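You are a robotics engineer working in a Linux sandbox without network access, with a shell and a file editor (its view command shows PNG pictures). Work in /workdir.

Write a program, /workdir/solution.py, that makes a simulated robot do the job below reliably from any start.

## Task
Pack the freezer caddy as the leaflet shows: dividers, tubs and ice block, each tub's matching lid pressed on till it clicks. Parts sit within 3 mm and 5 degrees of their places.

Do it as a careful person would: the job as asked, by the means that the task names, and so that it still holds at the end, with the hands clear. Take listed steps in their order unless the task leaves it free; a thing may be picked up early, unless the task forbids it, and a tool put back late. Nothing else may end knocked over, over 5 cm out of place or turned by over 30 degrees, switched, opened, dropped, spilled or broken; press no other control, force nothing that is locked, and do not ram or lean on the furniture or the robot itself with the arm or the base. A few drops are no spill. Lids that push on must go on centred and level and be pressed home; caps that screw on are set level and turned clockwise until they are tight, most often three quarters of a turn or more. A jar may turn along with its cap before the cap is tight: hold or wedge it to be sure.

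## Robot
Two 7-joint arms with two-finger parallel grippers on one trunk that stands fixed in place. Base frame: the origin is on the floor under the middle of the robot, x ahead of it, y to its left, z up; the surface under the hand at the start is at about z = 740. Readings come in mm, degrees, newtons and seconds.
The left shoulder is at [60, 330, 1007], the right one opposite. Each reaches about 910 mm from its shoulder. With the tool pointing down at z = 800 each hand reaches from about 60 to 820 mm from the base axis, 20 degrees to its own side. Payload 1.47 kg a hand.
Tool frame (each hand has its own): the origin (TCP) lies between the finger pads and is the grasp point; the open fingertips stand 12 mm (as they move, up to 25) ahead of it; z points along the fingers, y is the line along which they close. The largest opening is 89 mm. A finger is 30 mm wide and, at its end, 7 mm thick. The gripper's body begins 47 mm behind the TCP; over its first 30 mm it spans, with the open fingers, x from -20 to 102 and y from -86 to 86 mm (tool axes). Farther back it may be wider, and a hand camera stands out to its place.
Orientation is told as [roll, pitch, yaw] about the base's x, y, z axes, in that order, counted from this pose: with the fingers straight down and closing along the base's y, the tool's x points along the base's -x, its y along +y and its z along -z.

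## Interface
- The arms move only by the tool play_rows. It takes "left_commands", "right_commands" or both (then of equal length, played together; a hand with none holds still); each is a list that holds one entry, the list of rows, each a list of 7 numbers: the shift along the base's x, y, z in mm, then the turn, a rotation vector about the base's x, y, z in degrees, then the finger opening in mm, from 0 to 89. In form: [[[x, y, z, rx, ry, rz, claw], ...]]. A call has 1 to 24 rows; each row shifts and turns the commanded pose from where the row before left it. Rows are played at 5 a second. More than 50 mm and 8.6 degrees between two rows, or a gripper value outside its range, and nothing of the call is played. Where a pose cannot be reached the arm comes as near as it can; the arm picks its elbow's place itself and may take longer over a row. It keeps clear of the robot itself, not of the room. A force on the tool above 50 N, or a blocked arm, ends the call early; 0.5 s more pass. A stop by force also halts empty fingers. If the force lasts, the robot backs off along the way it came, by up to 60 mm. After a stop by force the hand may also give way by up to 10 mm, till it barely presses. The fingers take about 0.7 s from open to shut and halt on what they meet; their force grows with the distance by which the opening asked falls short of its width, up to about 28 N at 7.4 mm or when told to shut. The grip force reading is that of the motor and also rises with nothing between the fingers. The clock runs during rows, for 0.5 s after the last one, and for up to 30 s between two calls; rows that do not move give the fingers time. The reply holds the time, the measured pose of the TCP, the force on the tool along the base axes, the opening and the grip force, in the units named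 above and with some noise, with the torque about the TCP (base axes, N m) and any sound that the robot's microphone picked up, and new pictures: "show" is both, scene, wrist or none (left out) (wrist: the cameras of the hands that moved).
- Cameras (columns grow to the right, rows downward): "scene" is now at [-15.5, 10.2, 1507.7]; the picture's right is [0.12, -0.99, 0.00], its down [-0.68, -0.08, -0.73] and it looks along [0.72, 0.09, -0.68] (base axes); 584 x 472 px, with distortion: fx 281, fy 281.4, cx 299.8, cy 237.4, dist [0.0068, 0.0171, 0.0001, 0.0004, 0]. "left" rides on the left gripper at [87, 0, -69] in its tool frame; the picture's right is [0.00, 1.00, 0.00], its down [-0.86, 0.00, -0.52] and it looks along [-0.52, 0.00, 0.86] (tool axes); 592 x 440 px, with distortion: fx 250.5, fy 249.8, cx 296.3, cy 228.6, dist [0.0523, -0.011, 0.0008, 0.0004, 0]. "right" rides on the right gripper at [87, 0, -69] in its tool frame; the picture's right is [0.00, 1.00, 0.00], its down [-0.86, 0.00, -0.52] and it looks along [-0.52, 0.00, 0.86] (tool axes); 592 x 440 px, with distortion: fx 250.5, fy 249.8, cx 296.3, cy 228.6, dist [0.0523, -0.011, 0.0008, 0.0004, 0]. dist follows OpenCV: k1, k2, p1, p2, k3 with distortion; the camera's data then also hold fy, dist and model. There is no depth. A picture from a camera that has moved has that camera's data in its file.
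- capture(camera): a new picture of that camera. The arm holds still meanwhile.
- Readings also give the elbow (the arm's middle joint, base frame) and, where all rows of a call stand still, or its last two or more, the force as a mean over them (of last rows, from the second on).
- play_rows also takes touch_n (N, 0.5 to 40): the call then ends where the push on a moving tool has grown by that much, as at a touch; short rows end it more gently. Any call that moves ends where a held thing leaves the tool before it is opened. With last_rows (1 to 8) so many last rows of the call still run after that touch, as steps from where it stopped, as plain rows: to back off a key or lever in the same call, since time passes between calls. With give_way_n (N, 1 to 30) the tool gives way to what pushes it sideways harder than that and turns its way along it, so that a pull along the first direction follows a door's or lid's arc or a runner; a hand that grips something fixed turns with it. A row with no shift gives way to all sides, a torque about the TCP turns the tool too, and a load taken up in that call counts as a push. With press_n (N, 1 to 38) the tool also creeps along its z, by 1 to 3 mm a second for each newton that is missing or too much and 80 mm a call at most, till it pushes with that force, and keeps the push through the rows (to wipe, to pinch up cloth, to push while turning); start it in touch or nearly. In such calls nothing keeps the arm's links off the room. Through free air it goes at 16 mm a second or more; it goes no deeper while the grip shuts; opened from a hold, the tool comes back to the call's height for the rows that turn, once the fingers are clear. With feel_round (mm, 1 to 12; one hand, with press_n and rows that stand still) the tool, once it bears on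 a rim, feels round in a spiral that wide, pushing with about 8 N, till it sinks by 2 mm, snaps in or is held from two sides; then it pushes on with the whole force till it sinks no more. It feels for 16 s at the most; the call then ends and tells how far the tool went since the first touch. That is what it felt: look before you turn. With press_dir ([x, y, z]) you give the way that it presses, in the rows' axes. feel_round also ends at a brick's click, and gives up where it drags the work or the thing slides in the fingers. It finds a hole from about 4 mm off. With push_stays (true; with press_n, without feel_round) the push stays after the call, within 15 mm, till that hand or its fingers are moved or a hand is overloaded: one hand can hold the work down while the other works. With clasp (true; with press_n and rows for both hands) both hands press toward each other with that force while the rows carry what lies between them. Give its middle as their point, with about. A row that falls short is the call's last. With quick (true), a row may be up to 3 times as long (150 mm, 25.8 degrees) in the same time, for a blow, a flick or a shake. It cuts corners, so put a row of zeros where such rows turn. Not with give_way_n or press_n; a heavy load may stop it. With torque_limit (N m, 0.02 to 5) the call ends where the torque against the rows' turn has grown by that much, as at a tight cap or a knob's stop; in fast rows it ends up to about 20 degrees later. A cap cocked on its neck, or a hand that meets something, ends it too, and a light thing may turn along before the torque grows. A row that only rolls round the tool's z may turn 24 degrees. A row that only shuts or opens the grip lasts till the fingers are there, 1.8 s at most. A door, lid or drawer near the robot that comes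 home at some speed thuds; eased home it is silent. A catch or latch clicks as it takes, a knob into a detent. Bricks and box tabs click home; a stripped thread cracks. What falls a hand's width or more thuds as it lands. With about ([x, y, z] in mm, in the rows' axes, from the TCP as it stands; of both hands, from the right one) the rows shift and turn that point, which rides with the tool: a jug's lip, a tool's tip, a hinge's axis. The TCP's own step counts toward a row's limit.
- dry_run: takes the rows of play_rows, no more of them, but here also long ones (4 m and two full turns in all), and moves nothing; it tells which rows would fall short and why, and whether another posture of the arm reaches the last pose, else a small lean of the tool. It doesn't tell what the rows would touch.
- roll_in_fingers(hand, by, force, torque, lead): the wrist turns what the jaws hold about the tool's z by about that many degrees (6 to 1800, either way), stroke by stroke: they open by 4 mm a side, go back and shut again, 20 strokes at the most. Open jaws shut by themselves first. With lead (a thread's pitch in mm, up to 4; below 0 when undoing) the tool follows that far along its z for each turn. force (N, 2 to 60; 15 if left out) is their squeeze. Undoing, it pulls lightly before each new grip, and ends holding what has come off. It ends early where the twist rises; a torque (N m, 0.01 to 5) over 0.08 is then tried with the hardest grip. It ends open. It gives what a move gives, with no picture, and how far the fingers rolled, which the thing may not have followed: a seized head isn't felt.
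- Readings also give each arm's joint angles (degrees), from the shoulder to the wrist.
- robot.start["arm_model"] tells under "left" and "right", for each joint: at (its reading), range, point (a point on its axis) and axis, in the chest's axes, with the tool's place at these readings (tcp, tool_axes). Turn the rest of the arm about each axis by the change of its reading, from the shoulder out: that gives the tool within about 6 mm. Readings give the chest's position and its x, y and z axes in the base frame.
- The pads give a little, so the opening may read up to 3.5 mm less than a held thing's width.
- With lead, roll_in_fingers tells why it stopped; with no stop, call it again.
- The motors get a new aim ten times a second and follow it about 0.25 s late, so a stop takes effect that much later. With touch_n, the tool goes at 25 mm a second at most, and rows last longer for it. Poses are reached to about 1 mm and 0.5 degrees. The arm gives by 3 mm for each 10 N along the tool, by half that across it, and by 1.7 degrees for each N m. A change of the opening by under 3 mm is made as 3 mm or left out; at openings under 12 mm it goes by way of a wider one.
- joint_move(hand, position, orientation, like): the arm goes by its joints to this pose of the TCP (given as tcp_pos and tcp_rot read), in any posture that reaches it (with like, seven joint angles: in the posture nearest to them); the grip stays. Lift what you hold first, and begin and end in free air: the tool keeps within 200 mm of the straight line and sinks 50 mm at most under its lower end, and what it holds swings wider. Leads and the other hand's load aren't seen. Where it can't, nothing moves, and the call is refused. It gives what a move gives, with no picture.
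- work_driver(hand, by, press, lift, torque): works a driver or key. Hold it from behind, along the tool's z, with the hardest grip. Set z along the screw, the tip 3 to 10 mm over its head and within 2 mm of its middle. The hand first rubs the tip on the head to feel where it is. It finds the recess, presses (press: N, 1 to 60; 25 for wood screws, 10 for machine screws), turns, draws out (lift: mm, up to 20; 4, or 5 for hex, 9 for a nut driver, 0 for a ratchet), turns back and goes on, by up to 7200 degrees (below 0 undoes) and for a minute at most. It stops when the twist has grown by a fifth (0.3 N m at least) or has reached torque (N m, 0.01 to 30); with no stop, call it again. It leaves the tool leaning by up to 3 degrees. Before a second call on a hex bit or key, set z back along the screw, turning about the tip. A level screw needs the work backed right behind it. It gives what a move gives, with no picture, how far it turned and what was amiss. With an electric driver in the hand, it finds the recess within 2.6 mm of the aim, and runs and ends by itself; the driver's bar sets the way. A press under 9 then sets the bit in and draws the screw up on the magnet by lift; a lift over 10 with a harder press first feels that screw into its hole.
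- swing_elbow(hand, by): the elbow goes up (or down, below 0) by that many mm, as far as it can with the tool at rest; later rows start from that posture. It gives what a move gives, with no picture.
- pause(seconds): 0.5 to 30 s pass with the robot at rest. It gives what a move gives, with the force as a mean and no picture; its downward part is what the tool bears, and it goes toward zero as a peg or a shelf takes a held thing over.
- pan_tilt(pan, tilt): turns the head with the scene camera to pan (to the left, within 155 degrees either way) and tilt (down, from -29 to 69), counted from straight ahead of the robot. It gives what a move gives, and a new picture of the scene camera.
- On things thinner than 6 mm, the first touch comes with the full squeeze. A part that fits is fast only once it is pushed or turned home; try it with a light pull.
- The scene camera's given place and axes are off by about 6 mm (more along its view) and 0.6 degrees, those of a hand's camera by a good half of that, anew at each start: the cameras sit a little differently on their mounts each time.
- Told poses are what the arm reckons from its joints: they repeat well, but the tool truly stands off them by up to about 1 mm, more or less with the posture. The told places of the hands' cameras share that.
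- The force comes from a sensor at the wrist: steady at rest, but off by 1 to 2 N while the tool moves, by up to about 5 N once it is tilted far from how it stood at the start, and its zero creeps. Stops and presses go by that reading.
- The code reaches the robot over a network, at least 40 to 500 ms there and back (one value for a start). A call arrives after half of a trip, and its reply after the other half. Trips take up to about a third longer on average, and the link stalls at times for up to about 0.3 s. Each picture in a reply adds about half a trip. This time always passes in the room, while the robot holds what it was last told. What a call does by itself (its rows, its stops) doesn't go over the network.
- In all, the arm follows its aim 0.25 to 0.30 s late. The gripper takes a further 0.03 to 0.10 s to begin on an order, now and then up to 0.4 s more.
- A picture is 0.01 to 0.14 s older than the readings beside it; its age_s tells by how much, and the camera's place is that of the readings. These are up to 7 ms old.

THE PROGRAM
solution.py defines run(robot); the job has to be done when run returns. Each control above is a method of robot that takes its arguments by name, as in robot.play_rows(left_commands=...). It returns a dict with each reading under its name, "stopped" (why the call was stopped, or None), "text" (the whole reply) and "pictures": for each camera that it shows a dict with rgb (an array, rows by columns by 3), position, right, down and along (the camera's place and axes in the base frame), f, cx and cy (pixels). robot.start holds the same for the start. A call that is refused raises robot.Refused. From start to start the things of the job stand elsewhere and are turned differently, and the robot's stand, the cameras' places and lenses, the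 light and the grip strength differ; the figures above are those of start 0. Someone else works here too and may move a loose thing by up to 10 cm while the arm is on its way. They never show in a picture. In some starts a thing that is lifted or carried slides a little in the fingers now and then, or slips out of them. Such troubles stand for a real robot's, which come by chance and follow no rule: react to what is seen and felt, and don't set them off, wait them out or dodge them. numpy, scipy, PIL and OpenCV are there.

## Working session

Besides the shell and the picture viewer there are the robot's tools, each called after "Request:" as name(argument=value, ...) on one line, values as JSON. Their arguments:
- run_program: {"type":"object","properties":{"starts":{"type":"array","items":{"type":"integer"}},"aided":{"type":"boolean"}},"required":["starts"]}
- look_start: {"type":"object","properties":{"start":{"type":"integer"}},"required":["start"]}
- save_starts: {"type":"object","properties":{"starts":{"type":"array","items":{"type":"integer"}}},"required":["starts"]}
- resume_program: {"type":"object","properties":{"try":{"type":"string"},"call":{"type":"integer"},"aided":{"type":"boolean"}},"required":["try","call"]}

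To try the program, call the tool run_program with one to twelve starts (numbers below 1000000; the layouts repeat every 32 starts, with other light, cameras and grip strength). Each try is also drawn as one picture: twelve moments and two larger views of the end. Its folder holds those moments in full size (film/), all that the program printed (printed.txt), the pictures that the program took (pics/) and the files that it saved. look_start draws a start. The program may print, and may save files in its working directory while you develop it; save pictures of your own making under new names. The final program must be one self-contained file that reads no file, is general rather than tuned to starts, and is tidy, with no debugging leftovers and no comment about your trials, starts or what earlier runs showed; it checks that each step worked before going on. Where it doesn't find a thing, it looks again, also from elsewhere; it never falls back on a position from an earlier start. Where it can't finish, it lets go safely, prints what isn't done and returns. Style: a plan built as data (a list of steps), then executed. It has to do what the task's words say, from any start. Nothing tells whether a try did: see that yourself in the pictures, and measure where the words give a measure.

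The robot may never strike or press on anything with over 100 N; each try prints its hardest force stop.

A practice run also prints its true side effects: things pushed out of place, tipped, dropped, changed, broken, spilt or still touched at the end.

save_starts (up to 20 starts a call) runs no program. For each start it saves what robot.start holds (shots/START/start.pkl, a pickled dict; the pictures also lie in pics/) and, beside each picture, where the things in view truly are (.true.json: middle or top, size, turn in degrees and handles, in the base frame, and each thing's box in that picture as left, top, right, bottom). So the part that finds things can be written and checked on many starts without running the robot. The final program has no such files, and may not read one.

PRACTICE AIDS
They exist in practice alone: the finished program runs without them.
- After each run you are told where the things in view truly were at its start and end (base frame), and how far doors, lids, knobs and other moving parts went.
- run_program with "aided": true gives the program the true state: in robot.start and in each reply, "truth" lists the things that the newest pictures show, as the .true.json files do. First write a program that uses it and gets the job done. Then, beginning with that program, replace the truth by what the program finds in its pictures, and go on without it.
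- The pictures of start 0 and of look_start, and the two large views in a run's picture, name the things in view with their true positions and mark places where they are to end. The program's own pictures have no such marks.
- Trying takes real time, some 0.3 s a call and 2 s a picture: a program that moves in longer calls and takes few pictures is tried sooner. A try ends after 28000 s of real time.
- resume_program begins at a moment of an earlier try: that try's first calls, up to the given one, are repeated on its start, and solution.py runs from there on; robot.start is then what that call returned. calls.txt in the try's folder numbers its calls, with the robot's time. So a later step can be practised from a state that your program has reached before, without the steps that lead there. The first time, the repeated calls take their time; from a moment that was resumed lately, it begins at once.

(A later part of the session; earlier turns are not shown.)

```bash
cd /workdir && cat src/c_things.py
```

```text
# ---------------------------------------------------------------- things

@dataclass(eq=False)
class Kind:
    """A sort of thing. Its origin is the middle of its foot, and its length lies along x."""
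    name: str
    size: tuple
    corner: float = 0.0         # the radius of its corners, seen from above
    period: float = 180.0       # the turn after which it looks the same; 0 if it is round
    wall: float = 0.0           # the thickness of its wall, if it is open above
    colour: str = "white"
    levels: tuple = ()          # heights at which its colour fills its outline
    shape: tuple = ()

    def distance(self, points):
        """How far points in its frame lie outside it, seen from above."""
        q = np.abs(points[..., :2]) - np.array(self.size[:2]) / 2 + self.corner
        outside = np.linalg.norm(np.maximum(q, 0), axis=-1) + np.minimum(q.max(-1), 0) - self.corner
        return np.maximum(outside, -outside - self.wall) if self.wall else outside

    def hull(self):
        length, width, height = self.size
        if self.period:
            return corners((-length / 2, length / 2), (-width / 2, width / 2), (0, height))
        return np.r_[circle(length / 2), circle(length / 2, height)]


@dataclass(eq=False)
class Thing:
    kind: Kind
    pose: Pose

    def hull(self):
        return self.pose.world(self.kind.hull())

    def distance(self, points):
        """How far points lie outside it."""
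        local, half = self.pose.local(points), self.kind.size[2] / 2
        return np.maximum(self.kind.distance(local), np.abs(local[..., 2] - half) - half)

    @property
    def middle(self):
        return self.pose.world(Z * self.kind.size[2] / 2)

    @property
    def standing(self):
        """Whether it stands upright on the table or on a floor, as it did at first."""
        return lean(self.pose.R[:, 2]) < 0.1 and self.pose.p[2] < FLOOR + 0.1


def divider(name, length, notches=()):
    """A plate on edge. Its ends and the dark notches in its top edge tell where it lies lengthwise."""
    ends = [(-length / 2, -1), (length / 2, 1)] + [(x - 3.5 * side, side) for x in notches for side in (-1, 1)]
    marks = [((x, y, 36), Y, side * X, 0 * Z) for x, side in ends for y in (-0.9, -0.3, 0.3, 0.9)]
    return Kind(name, (length, 4, 36), colour="teal", levels=(13, 23, 33),
                shape=(box_edges((length, 4, 36), 0.3, "teal", 4, 5, top_only=True),
                       Edges(*np.array(marks).transpose(1, 0, 2), 0, "teal")))


def rim_edges():
    """Both edges of the caddy's rim, which is brighter than what lies beside it."""
    outer, inner = (box_edges((288 - less, 148 - less, 36), 0, "white", 4, 5, top_only=True) for less in (0, 8))
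    outer.top = inner.top = np.zeros(3)
    inner.side = -inner.side
    return outer, inner


def food_edges(colour):
    """The food in a tub shows its colour where it is seen through the tub's mouth."""
    (r0, z0), (r1, z1) = (25.8, 44.5), (26.4, 56.0)
    return ring_edges(r0, [(z0, 0)], 0, colour, (r1, z1)), ring_edges(r1, [(z1, 0)], 0, colour, (r0, z0))


FOODS = {"tomato": "red", "broth": "yellow", "spinach": "green"}
TUBS = {food: Kind(f"{food} tub", (54, 54, 56), 27, 0, colour=colour, levels=(44.5,), shape=food_edges(colour))
        for food, colour in FOODS.items()}
LIDS = {food: Kind(f"{colour} lid", (60, 60, 12), 30, 0, colour=colour, levels=(12,),
                   shape=(ring_edges(29.5, [(12, 1), (0, -1)], 1.5, colour),)) for food, colour in FOODS.items()}
LONG, SHORT = DIVIDERS = divider("long divider", 279, (-70, 0, 70)), divider("short divider", 139)
CLOSED = {food: Kind(f"closed {food} tub", (60, 60, 60), 30, 0, colour=colour, levels=(60,),
                     shape=(ring_edges(29.5, [(60, 1), (48, -1)], 1.5, colour),)) for food, colour in FOODS.items()}
ICE = Kind("ice block", (56, 56, 65), 7, 90, colour="blue", levels=(54,),
           shape=(box_edges((56, 56, 56), 7, "blue", 3, 9, top_only=True), box_edges((56, 56, 56), 7, "blue", 6, 9)))
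CADDY = Kind("caddy", (288, 148, 36), wall=4, shape=rim_edges())
PARTS = [LONG, SHORT, ICE, *TUBS.values(), *LIDS.values()]


def refit(views, thing, within, hiding=(), rise=1):
    """Fits a thing that stands level within so many mm of where it is thought to be."""
    kind = thing.kind
    freedom = (within, within, rise, 0, 0, 100 * within / kind.size[0] if kind.period else 0)
    return fit_outline(views, kind.shape, thing.pose, freedom, (1.5 * within, 3, 1.5), hiding)


def laid_out(views, images, heights):
    """A grid over the table, and on it each view's image: its least over the heights, masked where unseen."""
    grid, layers = Grid((600, np.mean([view.camera.p[1] for view in views])), (340, 520), 2.0), []
    for view, image in zip(views, images):
        layer, seen = zip(*[grid.lay(view, image, z) for z in heights])
        layers.append(np.ma.array(np.min(layer, 0), mask=~np.all(seen, 0)))
    return grid, np.ma.stack(layers)


def blobs(grid, mask, z):
    """The pose, length and width of each patch of the mask."""
    for contour in cv2.findContours(np.uint8(mask), cv2.RETR_EXTERNAL, cv2.CHAIN_APPROX_NONE)[0]:
        middle, sides, yaw = cv2.minAreaRect(contour)
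        yield (upright(grid.point(*middle, z), yaw + 90 * (sides[1] > sides[0])),
               grid.step * (np.sort(sides)[::-1] + 1))


def find_caddy(views, hiding=()):
    """Searches the table for the bright line of the caddy's rim."""
    grid, layers = laid_out(views, [view.bright_lines() for view in views], [TABLE + CADDY.size[2]])
    layer, best = np.float32(layers.mean(0).filled(0)), (0.0, None)
    offsets = Grid((0, 0), 172, grid.step).xy
    for yaw in np.arange(0, 180, 2.0):
        apart = CADDY.distance(offsets @ turn(Z * yaw)[:2, :2])
        rim, beside = np.clip(0.5 - apart / 2, 0, 1), np.abs(apart - 7) < 2
        score = cv2.filter2D(layer, -1, rim / rim.sum() - beside / beside.sum(), borderType=cv2.BORDER_CONSTANT)
        _, top, _, place = cv2.minMaxLoc(score)
        if top > best[0]:
            best = (top, upright(grid.point(*place, TABLE), yaw))
    return best[1] and refit(views, Thing(CADDY, best[1]), 4, hiding)


def find_parts(views):
    """The parts that two views or more agree on, by their colour, size and height; each with how well it fits."""
    found = []
    for kind in PARTS:
        filled = [cv2.morphologyEx(view.coloured(kind.colour), cv2.MORPH_CLOSE, np.ones((5, 5))) for view in views]
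        grid, layers = laid_out(views, filled, FLOOR + np.array(kind.levels))
        for guess, size in [blob for layer in (layers.min(0), *layers) for blob in blobs(grid, layer.filled(0) > 0.4, FLOOR)]:
            known = any(thing.kind is kind and thing.distance(guess.p) < 4 for _, thing in found)
            if np.all(np.abs(size - kind.size[:2]) < 14) and not known:
                fit = refit(views, Thing(kind, guess), 4)
                if fit.support > 0.7 and fit.witnesses > 1 and abs(fit.pose.p[2] - FLOOR) < 8:
                    found.append((fit.support, Thing(kind, upright([*fit.pose.p[:2], FLOOR], fit.pose.yaw))))
    return found


def find_trays(views):
    """The dark trays, whose rims are in the fingers' way."""
    grid, layers = laid_out(views, [view.channel("white") - np.percentile(view.channel("white"), 75) for view in views],
                            [FLOOR + 5])
    dark = cv2.morphologyEx(np.uint8(layers.mean(0).filled(0) < -48), cv2.MORPH_OPEN, np.ones((3, 3), np.uint8))
    return [Thing(Kind("tray", (*size, 11), 10, wall=9), pose) for pose, size in blobs(grid, dark, TABLE)
            if 200 < size[1] <= size[0] < 350]
```

```bash
cd /workdir && cat src/c_ways.py src/d_arm.py
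```

```text
# ---------------------------------------------------------------- parts that may lie any way up

def coloured_body(kind):
    """Points whose hull shows the part's colour from every side."""
    if kind in TUBS.values():
        return np.r_[circle(21.5, 1.5), circle(25.8, 44.5)]
    if kind is ICE:
        rounding = 7 * unit(corners((-1, 0, 1), (-1, 0, 1), (-1, 0, 1)))
        return (corners((-21, 21), (-21, 21), (7, 49))[:, None] + rounding).reshape(-1, 3)
    return kind.hull() * (1 if kind.period else (0.98, 0.98, 1))


def evidence(view, kind, known):
    """1 where a pixel has the part's colour, -0.5 where not, and 0 where a known thing may account for it."""
    mask = view.tinted(kind.colour) if kind in TUBS.values() else view.coloured(kind.colour)
    alike = [thing.hull() for thing in known if thing.kind.colour in (kind.colour, "any")]
    return np.float32((1.5 * mask - 0.5) * view.without(alike))


def sightings(views, kind, known, middle, reach):
    """The points at which the views best agree on a patch of the part's colour that no known thing accounts for."""
    grid, maps = Grid(middle, reach, 4.0), [np.maximum(evidence(view, kind, known), 0) for view in views]
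    heights, scores = np.arange(TABLE + 4, TABLE + 115, 10), []
    for z in heights:
        layers, seen = zip(*[grid.lay(view, image, z) for view, image in zip(views, maps)])
        layer = np.sum(layers, 0) / np.maximum(np.sum(seen, 0), 2.5, dtype=np.float32)
        scores.append(cv2.GaussianBlur(layer, (0, 0), 3.5) - cv2.GaussianBlur(layer, (0, 0), 20))
    best, level, points = np.max(scores, 0), np.argmax(scores, 0), []
    while len(points) < 3 and best.max() > 0.06:
        row, column = np.unravel_index(best.argmax(), best.shape)
        points.append(grid.point(column, row, heights[level[row, column]]))
        print("   sighting", kind.name, points[-1], "%.2f" % best.max()) #DBG
        cv2.circle(best, (int(column), int(row)), 18, -1.0, -1)
    return points


def covered(views, maps, points):
    """The sum and the mean of the evidence that the hull of the points covers in the views."""
    total, area = 0.0, 1.0
    for view, image in zip(views, maps):
        pixels = np.clip(view.project(points), -300, 900)
        low, high = np.maximum(pixels.min(0).astype(int) - 1, 0), np.maximum(pixels.max(0).astype(int) + 3, 0)
        part = image[low[1]:high[1], low[0]:high[0]]
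        if part.size:
            inside = np.zeros(part.shape, np.uint8)
            cv2.fillConvexPoly(inside, cv2.convexHull(np.int32((pixels - low) * 16)), 255, cv2.LINE_AA, 4)
            total += float((part * inside).sum())
            area += float(inside[part != 0].sum())
    return total / 255, total / area


def fit_silhouette(views, kind, point, known):
    """The pose near the point in which the part best covers a patch of its colour, if the two are alike.

    A divider among others is partly hidden, so it also has to keep out of the table and the things around.
    """
    maps, body = [evidence(view, kind, known) for view in views], coloured_body(kind)
    middle = body.mean(0)
    scale = np.r_[4, 4, 4, 8, [8 * min(1, 70 / kind.size[0])] * 2]

    plate = corners(np.linspace(-0.48, 0.48, 29), (0,), np.linspace(-0.45, 0.45, 9)) * kind.size
    near = [thing for thing in known if thing.distance(point) < kind.size[0] / 2 + 30]

    def overlap(points):
        depths = [TABLE + 2 - points[:, 2]] + [1.5 - thing.distance(points) for thing in near]
        return np.clip(np.max(depths, 0), 0, 3).mean()

    def loss(pose):
        clash = 3000 * overlap(pose.world(plate)) if kind in DIVIDERS else 0
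        return clash - covered(views, maps, pose.world(body - middle))[0]

    def refined(pose, size, tries):
        options = {"initial_simplex": size * np.eye(7, 6, -1), "maxfev": tries, "xatol": 0.02, "fatol": 1}
        x = minimize(lambda x: loss(pose.nudged(x * scale)), np.zeros(6), method="Nelder-Mead", options=options).x
        return pose.nudged(x * scale)

    starts = [Pose(point, turn(Z * yaw) @ turn(Y * pitch) @ turn(X * roll))
              for yaw in range(0, 360, 15) for pitch in (-20, 0, 20) for roll in range(0, 181, 30)]
    first, second = sorted([refined(pose, 2, 150) for pose in sorted(starts, key=loss)[:60:6]], key=loss)[:2]
    pose = min([refined(refined(pose, 1.5, 300), 0.4, 250)
                for pose in (first, first @ Pose(R=turn(X * 180)), second)], key=loss)
    total, mean = covered(views, maps, pose.world(body - middle))
    with_margin = covered(views, maps, pose.world(body - middle + 12 * unit(body - middle)))[0]
    print("   silhouette %.2f %.2f" % (mean, with_margin / max(total, 1)), pose.p, "%.0f" % lean(pose.R[:, 2])) #DBG
    return pose @ Pose(-middle) if mean > 0.3 and with_margin < 1.3 * total else None


def right_way_round(views, kind, pose):
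    """Of the poses with the same silhouette, the one in which the part's mark shows where it should.

    The marks are the ice block's cap, the shadow within a lid's skirt and a divider's notches.
    """
    turns, channel = [0 * X, 180 * X], kind.colour
    if kind is ICE:
        turns, facing = turns + [90 * X, -90 * X, 90 * Y, -90 * Y], Z
        mark, beside = circle(3, 58), circle(18, 56)
    elif kind in LIDS.values():
        channel, facing = "white", -Z
        mark, beside = circle(25.5), circle(18.5)
    else:
        xs, zs = ((-70, 0, 70), (22, 27, 32)) if kind is LONG else ((0,), (4, 9, 14))
        facing, mark = None, corners(np.add.outer(xs, np.arange(-5, 6)).ravel(), (0,), zs)
        beside = mark * (1, 1, -1) + 36 * Z

    def contrast(pose):
        seen = [view for view in views if facing is None or unit(pose.local(view.camera.p) - mark[0]) @ facing > 0.3]
        steps = [np.subtract(*[sample(view.channel(channel), view.project(pose.world(points))).mean()
                               for points in (beside, mark)]) for view in seen]
        return (np.median(steps) if steps else 7.0) + pose.R[2, 2] * (4 if kind in DIVIDERS else 1)

    middle = Pose(coloured_body(kind).mean(0))
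    poses = [pose @ middle @ Pose(R=turn(vector)) @ middle.inverse() for vector in turns]
    print("   marks", np.array([contrast(p) for p in poses])) #DBG
    return max(poses, key=contrast)


def sharpened(views, kind, pose, known):
    """The silhouette's pose, refined by the part's edges.

    A pale tub shows little more than the top of its food, so it is also tried upright.
    A divider's narrow faces are dark, so it looks thinner than it is.
    """
    shape = [box_edges((kind.size[0], 1.2, 36), 0.1, kind.colour, 3, 3)] if kind in DIVIDERS else kind.shape
    guesses, freedom, least = [pose], (3, 3, 3, 6, 4, 4 * bool(kind.period)), 0.4
    if kind in TUBS.values():
        guesses += [Pose(pose.world(Z * 28) - Z * height) for height in (28, 40)]
        freedom, least = (4, 4, 6, 10, 10, 0), 0.7
    alike = [thing.hull() for thing in known if kind in DIVIDERS and thing.kind in DIVIDERS]
    fits = [fit_outline(views, shape, guess, freedom, (2 * freedom[2], 4, 2, 1.5), alike) for guess in guesses]
    fit = max(fits, key=lambda fit: fit.count * (fit.support > least))
    print("   outline", fit.change, "%.2f" % fit.support, fit.count, fit.witnesses) #DBG
    return fit.pose if fit.support > least and fit.witnesses > 2 else pose


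def find_stray(views, kind, point, known):
    """The part that lies near the point in whatever way, or None."""
    nearer = sightings(views, kind, known, point, 80)
    pose = nearer and fit_silhouette(views, kind, nearer[0], known)
    if not pose:
        return None
    pose = sharpened(views, kind, pose, known)
    if kind not in TUBS.values():
        pose = right_way_round(views, kind, pose)
    if lean(pose.R[:, 2]) < (3.5 if kind in LIDS.values() else 8) and pose.p[2] < FLOOR + 5:
        fit = refit(views, Thing(kind, upright([*pose.p[:2], TABLE + 2], pose.yaw)), 4, rise=3)
        print("   level", fit.pose.p, "%.2f" % fit.support, fit.count) #DBG
        if fit.support > 0.7 and fit.pose.p[2] < FLOOR + 1.5:
            pose = upright([*fit.pose.p[:2], TABLE if fit.pose.p[2] < TABLE + 2 else FLOOR], fit.pose.yaw)
    return Thing(kind, pose)


# ---------------------------------------------------------------- arms

OPEN = 89.0
WRIST = 247.0                   # behind the TCP
WRIST_ASIDE = 76.0              # from the tool's axis
UPPER_ARM, FOREARM = 297.7, 351.2
FOREARM_KINK = 12.75            # between the forearm's axis and the line from the elbow to the wrist
LONGEST_STRETCH = 641.0         # from the shoulder to the wrist, with the elbow a little bent
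SHOULDER_ROLL, WRIST_ROLL = 2, 4
HOME = np.array([370.0, 380.0, 1000.0])         # of the left hand
HOME_POSTURE = [5.0, -34.0, -10.0, 141.0, -6.0, 72.0, -48.0]


def swing_and_yaw(R):
    """Splits the tool's axes into a lean from the vertical (a rotation vector) and a yaw that follows it."""
    axis = np.cross(-Z, R[:, 2])
    swing = unit(axis) * np.degrees(np.arctan2(np.linalg.norm(axis), -R[2, 2]))
    yaw = heading((turn(-swing) @ R @ FINGERS_DOWN)[:, 0])
    return turn(-Z * yaw) @ swing, yaw


class Arm:
    """One arm with its gripper and camera. Keeps track of the commanded pose."""

    def __init__(self, body, side):
        self.body, self.side = body, side
        self.sign = 1 if side == "left" else -1
        model = body.reading["arm_model"][side]
        self.shoulder = np.array(model["point"][0]) + body.reading["chest position"]
        self.aim, self.claw = self.pose, OPEN
        self.mount, self.white, self.calibrated = np.zeros(6), np.ones(3), False

    def read(self, name):
        return self.body.reading[f"{self.side}_{name}"]

    @property
    def pose(self):
        R = Rotation.from_euler("xyz", self.read("tcp_rot"), degrees=True).as_matrix()
        return Pose(self.read("tcp_pos"), R @ FINGERS_DOWN)

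    @property
    def gap(self):
        return self.read("finger_gap")

    @property
    def force(self):
        return np.array(self.read("ft_force"))

    def stretch(self, pose):
        """The least distance from the shoulder at which the wrist can lie for this tool pose."""
        x, y, z = pose.local(self.shoulder)
        return float(np.hypot(np.hypot(x, y) - WRIST_ASIDE, z + WRIST))

    def forearm(self, pose):
        """The direction of the forearm in the tool's frame, with the elbow up."""
        direction = -pose.local(self.shoulder)
        for _ in range(2):
            line = pose.world([*-WRIST_ASIDE * unit(direction[:2]), -WRIST]) - self.shoulder
            length, level = np.sqrt(line @ line), unit(line * (1, 1, 0))
            at_wrist = np.arccos(min((length ** 2 + FOREARM ** 2 - UPPER_ARM ** 2) / (2 * length * FOREARM), 1))
            slope = np.arcsin(line[2] / length) - at_wrist - np.radians(FOREARM_KINK)
            direction = (np.cos(slope) * level + np.sin(slope) * Z) @ pose.R
        return direction

    def twist(self, pose):
        """How far the last joint is from the middle of its range, counted like a yaw."""
        return heading(self.forearm(pose))

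    def strain(self, pose):
        """Near 0 for an easy pose, and 1 at a limit.

        The limits are the reach, the last joint's range, a straight wrist and the other hand in its home pose.
        """
        forearm = self.forearm(pose)
        twist, apart = abs(heading(forearm)), flat_distance(pose.world(-Z * 120), HOME * (1, -self.sign, 1))
        excess = ((self.stretch(pose) - LONGEST_STRETCH + 25) / 25, (twist - 90) / 50, (30 - lean(forearm)) / 18,
                  (300 - apart) / 70)
        return twist / 900 + sum(max(0.0, part) ** 3 for part in excess)

    def within_reach(self, pose):
        """The pose, drawn toward the shoulder as far as need be."""
        inward = unit((self.shoulder - pose.p) * (1, 1, 0))
        return pose.shifted(1.1 * max(0.0, self.stretch(pose) - LONGEST_STRETCH) * inward)

    def path(self, start, twist, goal, step, pivot):
        """Poses from start to goal, with pivot (tool frame) on a straight line and the wrist not wound up."""
        (swing0, yaw0), (swing1, yaw1) = swing_and_yaw(start.R), swing_and_yaw(goal.R)
        a, b = start.world(pivot), goal.world(pivot)
        spin = wrap(yaw1 - yaw0)
        ahead = twist + spin - wrap(heading(goal.p - self.shoulder) - heading(start.p - self.shoulder))
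        spin += 360 * round((self.twist(goal) - ahead) / 360) if abs(ahead) > 150 else 0
        angle = np.hypot(spin, np.linalg.norm(swing1 - swing0))
        length = np.linalg.norm(b - a) + np.radians(angle) * np.linalg.norm(pivot)
        count = int(np.ceil(max(length / step, angle / 8.0, 1e-6)))
        weights = np.r_[0.4, np.ones(count), 0.4] if step > 10 and count > 1 else np.ones(count)
        poses = []
        for t in np.cumsum(weights) / weights.sum():
            R = turn(Z * (yaw0 + t * spin)) @ turn(swing0 + t * (swing1 - swing0)) @ FINGERS_DOWN
            pose = Pose(a + t * (b - a) - R @ pivot, R)
            poses.append(self.within_reach(pose) if abs(spin) > 20 else pose)
        return poses

    def play(self, poses, **options):
        """Plays rows through the poses. Gives the reason for a stop, or None."""
        for first in range(0, len(poses), 24):
            part = poses[first:first + 24]
            rows = [[*(b.p - a.p).tolist(), *turn_vector(b.R @ a.R.T).tolist(), float(self.claw)]
                    for a, b in zip([self.aim] + part, part)]
            reply = self.body.call("play_rows", **{f"{self.side}_commands": [rows]}, **options)
            self.aim = self.pose if reply["stopped"] else part[-1]
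            if reply["stopped"]:
                return reply["stopped"]
        return None

    def move(self, *goals, step=45.0, pivot=np.zeros(3), touch=None):
        """Goes through the goals. With touch, tells whether it stopped on something; else it has to arrive."""
        poses, start = [], self.aim
        twist = self.sign * self.read("joint angles")[6]
        for goal in goals:
            poses += self.path(start, twist, goal, step, pivot)
            start, twist = goal, self.twist(goal)
        stopped = self.play(poses + [start], **({"touch_n": touch} if touch else {}))
        if stopped:
            if touch and "force" in stopped:
                return True
            raise Trouble(f"the {self.side} arm was {stopped}")
        here = self.pose
        shift, angle = here.p - start.p, turn_vector(here.R @ start.R.T)
        if np.linalg.norm(shift) > 6 or np.linalg.norm(angle) > 2.5:
            self.aim = here
            raise FellShort(f"the {self.side} arm fell short by {np.linalg.norm(shift):.0f} mm "
                            f"and {np.linalg.norm(angle):.0f} degrees")
        if not touch:
            self.aim = Pose(start.p + 0.4 * shift, turn(0.4 * angle) @ start.R)
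        if not touch and step > 20 and len(poses) > 5:
            self.raise_elbow()
        return False

    def raise_elbow(self):
        """The elbow creeps sideways as the arm works, toward the wall or the head. This swings it back up."""
        across = unit(np.cross(Z, self.pose.world(-WRIST * Z) - self.shoulder))
        if abs((self.read("elbow") - self.shoulder) @ across) > 90:
            before = self.read("elbow"), self.pose.p #DBG
            reply = self.body.call("swing_elbow", hand=self.side, by=150)
            print("   elbow", self.side, before[0], self.read("elbow"), self.pose.p - before[1], reply["stopped"]) #DBG

    def turned_over(self, joint):
        """Whether that joint has swung round, so that it and its neighbours near the ends of their ranges."""
        return abs(self.read("joint angles")[joint]) > 100

    def way_up(self, held=NOTHING):
        """Poses that lead straight up, and on till the hand is clear of whatever may have fallen."""
        return lifted(self.aim, held), self.within_reach(lifted(self.aim, held, HIGH))

    def go_home(self):
        """Goes up and out of the other arm's way, and turns back the shoulder and the wrist."""
        home = Pose(HOME * (1, self.sign, 1), tool_axes(135 * self.sign))
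        with suppress(FellShort):
            if np.linalg.norm(self.pose.p - home.p) > 10:
                self.move(*self.way_up(), *[] if self.turned_over(WRIST_ROLL) else [home])
        if np.linalg.norm(self.pose.p - home.p) > 10 or self.turned_over(SHOULDER_ROLL) or self.turned_over(WRIST_ROLL):
            before = self.read("joint angles") #DBG
            self.body.call("joint_move", hand=self.side, position=home.p.tolist(), orientation=[0, 0, 135 * self.sign],
                           like=HOME_POSTURE)
            self.aim = home
            print("   unwound", self.side, before, self.read("joint angles"), self.pose.p) #DBG

    def press(self, force, sink):
        """Pushes down till something clicks, the force is reached or the tool has sunk so far; then eases off.

        The arm's joints give under the push, so each step steers the tool back over the spot.
        """
        start, rest = self.pose, self.force[2]
        for _ in range(20):
            here = self.pose
            if self.body.clicked or self.force[2] - rest > force or start.p[2] - here.p[2] > sink:
                break
            goal = Pose(self.aim.p + (start.p - here.p) * (1, 1, 0) - 2.5 * Z, start.R @ here.R.T @ self.aim.R)
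            if self.play([goal]):
                break
        print("   pressed", _, self.pose.p - start.p, self.force) #DBG
        self.move(Pose([*start.p[:2], self.pose.p[2]], start.R), step=5)

    def set_claw(self, opening):
        self.claw = opening
        self.play([self.aim] * 2)

    @property
    def holding(self):
        return self.gap > self.claw + 2

    def shut_on(self, width, within):
        """Grips something of about that width, or else opens again."""
        opening = self.claw
        self.set_claw(max(0.0, width - within - 9))
        gap = self.gap
        if not self.holding or abs(gap - width) > within:
            self.set_claw(opening)
            raise Trouble(f"the {self.side} fingers shut to {gap:.0f} mm instead of {width:.0f} mm")

    def look(self):
        picture = self.body.call("capture", camera=self.side)["pictures"][self.side]
        return View(picture, self.pose, self.gap, self.mount, self.white)

    def calibrate(self):
        """Finds the camera's mount and colour cast from views of the bare table before the robot."""
        stations = [(0, 0, 160, 45, 0), (0, 0, 100, 135, 0), (0, 0, 160, 225, 0), (0, 0, 100, 305, 0),
                    (0, 0, 100, 225, 0), (0, 0, 130, 180, 25), (0, 0, 160, 135, 0), (-30, 0, 130, 110, -22),
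                    (0, -30, 100, 45, 0)]
        for x, y in ((390, 200), (340, 110)):
            views = []
            for dx, dy, height, yaw, tilt in stations:
                self.move(Pose((x + dx, self.sign * (y + dy), TABLE + height), tool_axes(self.sign * yaw, tilt)))
                views.append(self.look())
            mount = find_mount(views)
            if mount is not None:
                pixels = np.concatenate([view.rgb[view.free > 0][::20] for view in views])
                grey = pixels[(np.ptp(pixels, axis=1) < 0.3 * pixels.max(1)) & (pixels.max(1) > 80)]
                self.mount, self.white = mount, np.median(grey / grey.mean(1, keepdims=True), 0)
                self.calibrated = True
                return
        raise Trouble(f"the {self.side} camera could not be calibrated")


class Body:
    """The robot, with its newest readings and what it has heard."""

    def __init__(self, robot):
        self.robot, self.reading = robot, dict(robot.start)
        self.clicked = False
        self.left, self.right = Arm(self, "left"), Arm(self, "right")

    def call(self, control, **arguments):
        try:
            reply = getattr(self.robot, control)(**arguments)
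        except self.robot.Refused as refusal:
            raise Trouble(f"{control} was refused: {refusal}")
        self.reading.update(reply)
        self.clicked |= any(line.startswith("heard") and ("snap" in line or "click" in line)
                            for line in reply["text"].splitlines())
        return reply

    def other(self, arm):
        return self.right if arm is self.left else self.left
```

```bash
cd /workdir && cat src/e_grips.py src/e_pinches.py src/g_plan.py src/shim.py
```

```text
# ---------------------------------------------------------------- choosing grips

@dataclass
class Handle:
    """How a kind of thing is held."""
    width: float                # between the pads
    low: float                  # of the fingertips over the thing's foot
    tilts: tuple                # of the tool, about the line along which it closes
    shifts: tuple = (0,)        # of the grip along the thing, toward the wrist
    leans: tuple = (0,)         # of the tool across the thing as it picks, which the thing can follow
    period: float = 0.0         # the turn after which the grip is the same; 0 if the grip is on something round


def handle_of(kind):
    if kind is LONG:
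        return Handle(4, 17, (0, 10, 20, 30), (35, 105), (0, -2, 2, -4, 4, -6, 6, -8, 8), 180)
    if kind is SHORT:
        return Handle(4, 16, (0, 10, 20, 30), (24,), (0, -2, 2, -4, 4, -6, 6), 180)
    if kind is ICE:
        return Handle(16, 57.5, (0, 5, 10))
    if kind in TUBS.values():
        return Handle(54, 39, (0, 5, 10, 15, 20))
    return Handle(60, kind.size[2] - 10.5, (0, 5, 10, 15, 20, 25, 30))


def opening_for(width):
    """The opening with which the fingers come and go."""
    return width + (20 if width < 20 else 12)


def holds(kind):
    """Poses of the tool in the thing's frame, each with its cost."""
    handle = handle_of(kind)
    for tilt, shift in itertools.product(handle.tilts, handle.shifts):
        R = tool_axes(0, tilt)
        aside = 0.0 if handle.period else min(9.0, 0.45 * tilt)
        tip = np.array([shift - aside, 0, handle.low + 15 * np.sin(np.radians(tilt))])
        cost = ((tilt - 10) / 30) ** 2 if handle.period else tilt / 15
        yield Pose(tip - R[:, 2] * fingertip(handle.width), R), cost + 0.002 * shift


@lru_cache(maxsize=None)
def gripper_points(width):
    """Points on the fingers, on the way that they close, and on the gripper's body and camera, in the tool frame."""
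    tip, half = fingertip(opening_for(width)), opening_for(width) / 2
    finger = np.r_[corners(np.linspace(-15, 15, 5), (half + 7,), (tip, tip - 12, tip - 25, tip - 38)),
                   corners(np.linspace(-15, 15, 5), (half + 1, width / 2 + 2), (fingertip(width),)),
                   corners((-9, 0, 9), (half + 12.5,), (tip - 8, tip - 22, tip - 38)),
                   corners((-15, 15), (half + 18,), (tip - 38,)), corners((-15, 15), (half + 44,), (tip - 66,)),
                   corners((-22, 60, 104), (0, 48), (-47, -77))]
    return np.r_[finger, finger * (1, -1, 1)]


def room_cost(tool, points, obstacles):
    """Grows as the points, which ride with the tool, come within a few mm of an obstacle."""
    near = [thing for thing in obstacles if flat_distance(thing.pose.p, tool.p) < 130 + thing.kind.size[0] / 2]
    return (max([0.0] + [7 - thing.distance(tool.world(points)).min() for thing in near]) / 3) ** 2


def reach_cost(arm, tool):
    return 3 * max(arm.strain(tool), arm.strain(tool.shifted(Z * 70)))


def lifted(tool, held=NOTHING, height=CLEAR):
    """The tool pose, raised till the fingers and the points that they hold are above that height."""
    lowest = tool.world(np.r_[corners((-15, 15), (-20, 20), (25,)), held])[:, 2].min()
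    return tool.shifted(Z * max(0.0, height - lowest))


def viewpoint(tool, point, bearing):
    """The tool pose, shifted level till its camera sees the point so many degrees beyond its axis."""
    ray = tool.R @ turn(Y * (bearing - CAMERA_TILT)) @ Z
    eye = tool.world(CAMERA_IN_TOOL)
    return tool.shifted(point - eye - ray * (point[2] - eye[2]) / ray[2])


@dataclass
class Grip:
    """A way to bring a thing to its place: the tool lies at frame @ hold."""
    arm: Arm
    hold: Pose
    pick: Pose                  # the frame at which it is picked, in the thing's frame
    place: Pose                 # the frame at which it is set down, in the place's frame
    cost: float


def best_frame(arm, width, hold, pose, frames, obstacles):
    """The cheapest of the frames (each with its own cost) for the hold, at a thing or a place with this pose."""
    points, best = gripper_points(width), (np.inf, None)
    for frame, cost in frames:
        tool = pose @ frame @ hold
        cost += reach_cost(arm, tool)
        if cost < best[0]:
            cost += room_cost(tool, points, obstacles)
            best = min(best, (cost, frame), key=lambda entry: entry[0])
    return best


def choose_grip(arms, thing, around_thing, place, around_place):
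    """The arm, hold and turns that are easiest to reach and keep farthest from the things around."""
    kind, handle = thing.kind, handle_of(thing.kind)
    turns = np.arange(0, 360, handle.period or 5)
    picks = [(Pose(R=turn(Z * yaw) @ turn(X * roll)), (roll / 4) ** 2) for yaw in turns for roll in handle.leans]
    grips = []
    for arm, (hold, cost) in itertools.product(arms, holds(kind)):
        pick_cost, pick = best_frame(arm, handle.width, hold, thing.pose, picks, around_thing)
        yaws = pick.yaw + np.arange(0, 360, kind.period) if kind.period else turns
        places = [(upright((0, 0, 0), yaw), 0.0) for yaw in yaws]
        place_cost, set_down = best_frame(arm, handle.width, hold, place, places, around_place)
        grips.append(Grip(arm, hold, pick, set_down, cost + pick_cost + place_cost))
    return min(grips, key=lambda grip: grip.cost)


# ---------------------------------------------------------------- grips for parts that have fallen

MEETING_POINT = np.array([440.0, 0.0, 1000.0])
COLLISION = 3.4                 # the room_cost of fingers that pass within 1.5 mm of something


@dataclass
class Pinch:
    """A grip from any side."""
    hold: Pose                  # the tool's pose in the thing's frame
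    width: float
    depth: float                # of the fingertips beyond the line along which they close
    cost: float
    stands_it_up: bool          # whether the thing can be set upright on the table from this grip


def pinch_lines(kind):
    """Lines along which the fingers can close on a part: the middle, direction and length of each."""
    if kind in DIVIDERS:
        xs = np.linspace(-145, 145, 13) if kind is LONG else np.linspace(-78, 78, 9)
        return [((x, 0, z), across, width) for x in xs for z, across, width in ((18, Z, 36), (9, Y, 4), (27, Y, 4))]
    if kind is CADDY:
        return [(middle, Y, 4) for middle in corners((-105, -35, 35, 105), (-72, 72), (30,))]
    if kind is ICE:
        return [((*shift * np.cross(Z, across)[:2], z), across, 56)
                for z in (18, 46) for across in (X, Y) for shift in (-18, 0, 18)]
    levels = ((6, 60),) if kind in LIDS.values() else ((16, 50), (46, 54))
    return [((0, 0, z), across, width) for z, width in levels for across in circle(1)[:12]]


@lru_cache(maxsize=None)
def pinches(kind):
    options = []
    for middle, across, width in pinch_lines(kind):
        for angle, side, depth in itertools.product(range(0, 360, 15), (1, -1), (1.2, 4.5, 10)):
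            ahead = turn(across * angle) @ (Y if across[2] else Z)
            slant = abs(ahead[0]) * (kind in DIVIDERS)
            if slant < 0.6:
                axes = np.c_[np.cross(side * across, ahead), side * across, ahead]
                hold = Pose(middle + ahead * (depth - 15 * slant - fingertip(width)), axes)
                overhang = max(0.0, abs(middle[0]) + 12 - kind.size[0] / 2) * (kind in DIVIDERS)
                cost = (10 - depth) / 6 + 2 * slant + np.hypot(*middle[:2]) / 100 + overhang * (1 + 20 * slant) / 6
                options.append(Pinch(hold, width, depth, cost,
                                     lean(-ahead) < 35 and hold.world(gripper_points(width))[:, 2].min() > 1))
    return options


@lru_cache(maxsize=None)
def gripper_cloud(width):
    """Points all through the open gripper and its camera, in the tool frame."""
    hulls = gripper_hulls(opening_for(width)) + [corners((20, 104), (-48, 48), (-47, -90))]
    return np.concatenate([np.linspace(a, b, 6) for hull in hulls for a, b in itertools.combinations(hull, 2)])


@dataclass
class Handover:
    """The second hand's grip, and the thing's pose in the air as that hand takes it."""
    pinch: Pinch
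    pose: Pose
    cost: float


def plan_handover(giver, first, taker, kind):
    """The easiest way to pass a part from the first grip to one that stands it up, or None."""
    taken, seconds, options = cKDTree(first.hold.world(gripper_cloud(first.width))), [], []
    for second in pinches(kind):
        if second.stands_it_up and first.hold.R[:, 2] @ second.hold.R[:, 2] < 0.7:
            room = taken.query(second.hold.world(gripper_cloud(second.width)), distance_upper_bound=15)[0].min()
            if room > 5:
                seconds.append((second.cost + (max(0.0, 15 - room) / 6) ** 2, second))
    for cost, second in sorted(seconds, key=lambda entry: entry[0])[:40]:
        apart = second.hold.R[:, 2] - first.hold.R[:, 2]
        facing = Rotation.align_vectors([Y * giver.sign], [unit(apart)])[0].as_matrix()
        for angle in range(0, 360, 15):
            pose = Pose(MEETING_POINT, turn(Y * angle) @ facing) @ Pose(-(first.hold.p + second.hold.p) / 2)
            tools = (giver, pose @ first.hold), (taker, pose @ second.hold)
            strain = sum(3 * arm.strain(tool) + (lean(-tool.R[:, 2]) / 60) ** 2 for arm, tool in tools)
            dangle = max(0.0, HIGH + 20 - pose.world(kind.hull())[:, 2].min()) / 15
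            options.append(Handover(second, pose, cost + strain + dangle ** 2))
    return min(options, key=lambda option: option.cost, default=None)


@dataclass
class Rescue:
    """A way to pick up a thing however it lies."""
    thing: Thing
    pose: Pose                  # the thing's, once it has settled between the pads
    arm: Arm
    pinch: Pinch
    cost: float
    blockers: list              # what has to be moved out of the fingers' way first
    handover: Handover = None


def rescue_options(arms, thing, fixed, movable, failed):
    """All pinches from above. failed lists the tool poses at which the fingers have met something or missed."""
    floor = np.clip(thing.hull()[:, 2].min() - 1, TABLE, FLOOR)
    for pinch in pinches(thing.kind):
        for roll in (0, -6, 6) if pinch.width < 10 else (0,):
            pose = thing.pose @ Pose(R=turn(X * roll))
            tool, points = pose @ pinch.hold, gripper_points(pinch.width)
            if lean(-tool.R[:, 2]) < 62:
                crowding, rooms = room_cost(tool, points, fixed), [room_cost(tool, points, [other]) for other in movable]
                cost = (pinch.cost + (lean(-tool.R[:, 2]) / 25) ** 2 + (roll / 4) ** 2 + 2 * (not pinch.stands_it_up)
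                        + crowding + 8 * (crowding > COLLISION) + sum(min(room, COLLISION) for room in rooms)
                        + 2 * max(0.0, floor - tool.world(points)[:, 2].min())
                        + 5 * sum(np.linalg.norm(other.p - tool.p) < 15 and abs(other.R[:, 1] @ tool.R[:, 1]) > 0.94
                                  for other in failed))
                blockers = [other for other, room in zip(movable, rooms) if room > COLLISION]
                for arm in arms:
                    yield Rescue(thing, pose, arm, pinch, cost + reach_cost(arm, tool), blockers)


def plan_rescue(arms, thing, fixed, movable, failed):
    """The easiest way to pick up a thing, with a handover if the first grip cannot stand it up."""
    plans = []
    for plan in sorted(rescue_options(arms, thing, fixed, movable, failed), key=lambda plan: plan.cost)[:8]:
        if not plan.pinch.stands_it_up:
            plan.handover = plan_handover(plan.arm, plan.pinch, plan.arm.body.other(plan.arm), thing.kind)
            plan.cost += plan.handover.cost / 2 if plan.handover else np.inf
        if plan.cost < 35:
            plans.append(plan)
    if not plans:
        raise Trouble(f"the {thing.kind.name} cannot be gripped as it lies")
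    print("   rescue costs", np.array([plan.cost for plan in plans])) #DBG
    return min(plans, key=lambda plan: plan.cost)


def way_out(caddy, stray, obstacles):
    """The short shift that takes the caddy farthest from a fallen part without running it into something else."""
    def crowding(shift):
        foot = caddy.pose.shifted(shift).world(CADDY.shape[0].points * (1, 1, 0.1))
        return sum(max(0.0, (60 if thing is stray else 5) - thing.distance(foot).min()) for thing in obstacles)

    return min(circle(32), key=crowding)


def free_spot(load, obstacles):
    """A pose on the bare table before the robot in which the load can be put down."""
    frames = []
    for x, y, yaw in itertools.product((360, 420), range(-240, 301, 60), range(0, 360, 15)):
        R = turn(Z * yaw) @ load.lay
        hull = load.kind.hull() @ R.T
        pose = Pose(np.array([x, y, TABLE]) - [*hull.mean(0)[:2], hull[:, 2].min()], R)
        middle = np.r_[pose.world(load.kind.hull()).mean(0)[:2], TABLE + 5]
        spine = middle + np.outer(np.linspace(-0.5, 0.5, 9), R[:, 0] * (1, 1, 0)) * load.kind.size[0]
        room = min(thing.distance(spine).min() for thing in obstacles)
        frames.append((pose, (max(0.0, 80 - room) / 25) ** 2 + abs(y) / 400))
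    return best_frame(load.arm, load.width, load.grasp, Pose(), frames, obstacles)[1]


# ---------------------------------------------------------------- the plan

COLUMNS = (-105.0, -35.0, 35.0, 105.0)
BACK, FRONT = 35.0, -35.0


def row(y, *foods):
    """A row of tubs from left to right, and then their lids."""
    return ([Step("stand", TUBS[food], x, y) for x, food in zip(COLUMNS, foods)]
            + [Step("cap", LIDS[food], x, y) for x, food in zip(COLUMNS, foods)])


PLAN = [
    Step("slot", LONG, 0, 0),
    Step("slot", SHORT, -70, 0, 90),
    Step("slot", SHORT, 0, 0, 90),
    Step("slot", SHORT, 70, 0, 90),
    *row(BACK, "tomato", "tomato", "tomato", "broth"),
    *row(FRONT, "spinach", "spinach", "broth"),
    Step("stand", ICE, COLUMNS[3], FRONT),
]
PLAN += sorted([Step("check", CLOSED.get(FOOD_UNDER.get(step.kind), ICE), step.x, step.y)
                for step in PLAN if step.skill == "cap" or step.kind is ICE], key=lambda step: -step.x)


def run(robot):
    packer = Packer(robot, PLAN)
    try:
        for step in PLAN:
            if step in packer.done: continue #DBG
            packer.do(step)
    except Trouble as trouble:
        print(f"Stopped: {trouble}")
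    for _ in range(2):
        with suppress(Trouble):
            packer.let_go()
    left = [f"{step.skill} {step}" for step in PLAN if step not in packer.done]
    print("Not done: " + "; ".join(left) if left else "The caddy is packed.")


# ---- development shim (not part of the final program)
import pickle as _pickle, sys as _sys, traceback as _tb, base64 as _b64
_run = run
_LOG = []
_STATES = {}
_RESUME = None #RESUME
_BASE = _RESUME[0] if _RESUME else 0
_KINDS = {k.name: k for k in PARTS + [CADDY, *CLOSED.values()]}
class _Proxy:
    def __init__(s, r):
        s._r = r; s.start = dict(r.start); s.Refused = r.Refused
        if _RESUME: s.start = {**_pickle.loads(_b64.b64decode(_RESUME[1]))['reading'], **s.start}
    def __getattr__(s, n):
        f = getattr(s._r, n)
        def g(**k):
            r = f(**k)
            e = {a: b for a, b in r.items() if a != 'pictures'}
            e['pictures'] = {c: {a: b for a, b in p.items() if a != 'rgb'} for c, p in (r.get('pictures') or {}).items()}
            _LOG.append((n, k, e)); return r
        return g
def _t(t): return t and (t.kind.name, t.kind.size, t.kind.corner, t.kind.wall, t.pose.p, t.pose.R)
def _u(t): return t and Thing(_KINDS.get(t[0]) or Kind(t[0], t[1], t[2], wall=t[3], colour='any' if t[0] == 'leaflet' else 'white'), Pose(t[4], t[5]))
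def _state(p):
    return dict(reading={a: b for a, b in p.body.reading.items() if a not in ('pictures', 'truth')},
                arms=[(a.mount, a.white, a.aim.p, a.aim.R, a.claw) for a in p.arms], caddy=_t(p.caddy), leaflet=_t(p.leaflet),
                loose=[_t(t) for t in p.loose], trays=[_t(t) for t in p.trays], done=[PLAN.index(s) for s in p.done], unsure=p.unsure, posts=[_t(t) for t in p.posts], shifted=p.caddy_shifted)
def _restore(p):
    s = _pickle.loads(_b64.b64decode(_RESUME[1]))
    for a, (m, w, ap, aR, c) in zip(p.arms, s['arms']):
        a.mount, a.white, a.claw = m, w, c
        if ap is not None: a.aim = Pose(ap, aR)
    p.caddy, p.leaflet, p.loose, p.trays = _u(s['caddy']), _u(s['leaflet']), [_u(t) for t in s['loose']], [_u(t) for t in s['trays']]
    p.posts, p.caddy_shifted = [_u(t) for t in s.get('posts', [])], s.get('shifted', False)
    p.done = [PLAN[i] for i in s['done']]
    p.unsure = _RESUME[2] or s.get('unsure', False)
    for a in p.arms: a.calibrated = True
_init = Packer.__init__
def _init2(self, *a):
    _init(self, *a)
    if _RESUME: _restore(self)
Packer.__init__ = _init2
_do = Packer.do
def _do2(self, step):
    _STATES[_BASE + len(_LOG)] = _state(self); print('STEP', PLAN.index(step), step); return _do(self, step)
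Packer.do = _do2
_tidy = Packer.tidy
def _tidy2(self):
    _STATES[_BASE + len(_LOG)] = _state(self); return _tidy(self)
Packer.tidy = _tidy2
_look = Arm.look
def _look2(self):
    v = _look(self); _LOG[-1][2]['view'] = (self.side, self.mount, self.white); return v
Arm.look = _look2
_print = print
_OUT = []
def print(*a): _OUT.append(' '.join([f'[{_BASE + len(_LOG)}]', *map(str, a)]))
def run(robot):
    np.set_printoptions(precision=2, suppress=True, linewidth=200)
    try: _run(_Proxy(robot))
    except Exception: print(_tb.format_exc()); _print(_tb.format_exc()[-200:])
    finally:
        _pickle.dump([('none', {}, {'pictures': {}})] * _BASE + _LOG, open('log.pkl', 'wb')); _pickle.dump(_STATES, open('states.pkl', 'wb'))
        open('out.txt', 'w').write('\n'.join(_OUT) + '\n'); _print(sum('Trouble with' in l for l in _OUT), 'troubles;', ' '.join(l[:90] for l in _OUT if 'is packed' in l or 'Stopped' in l))
```

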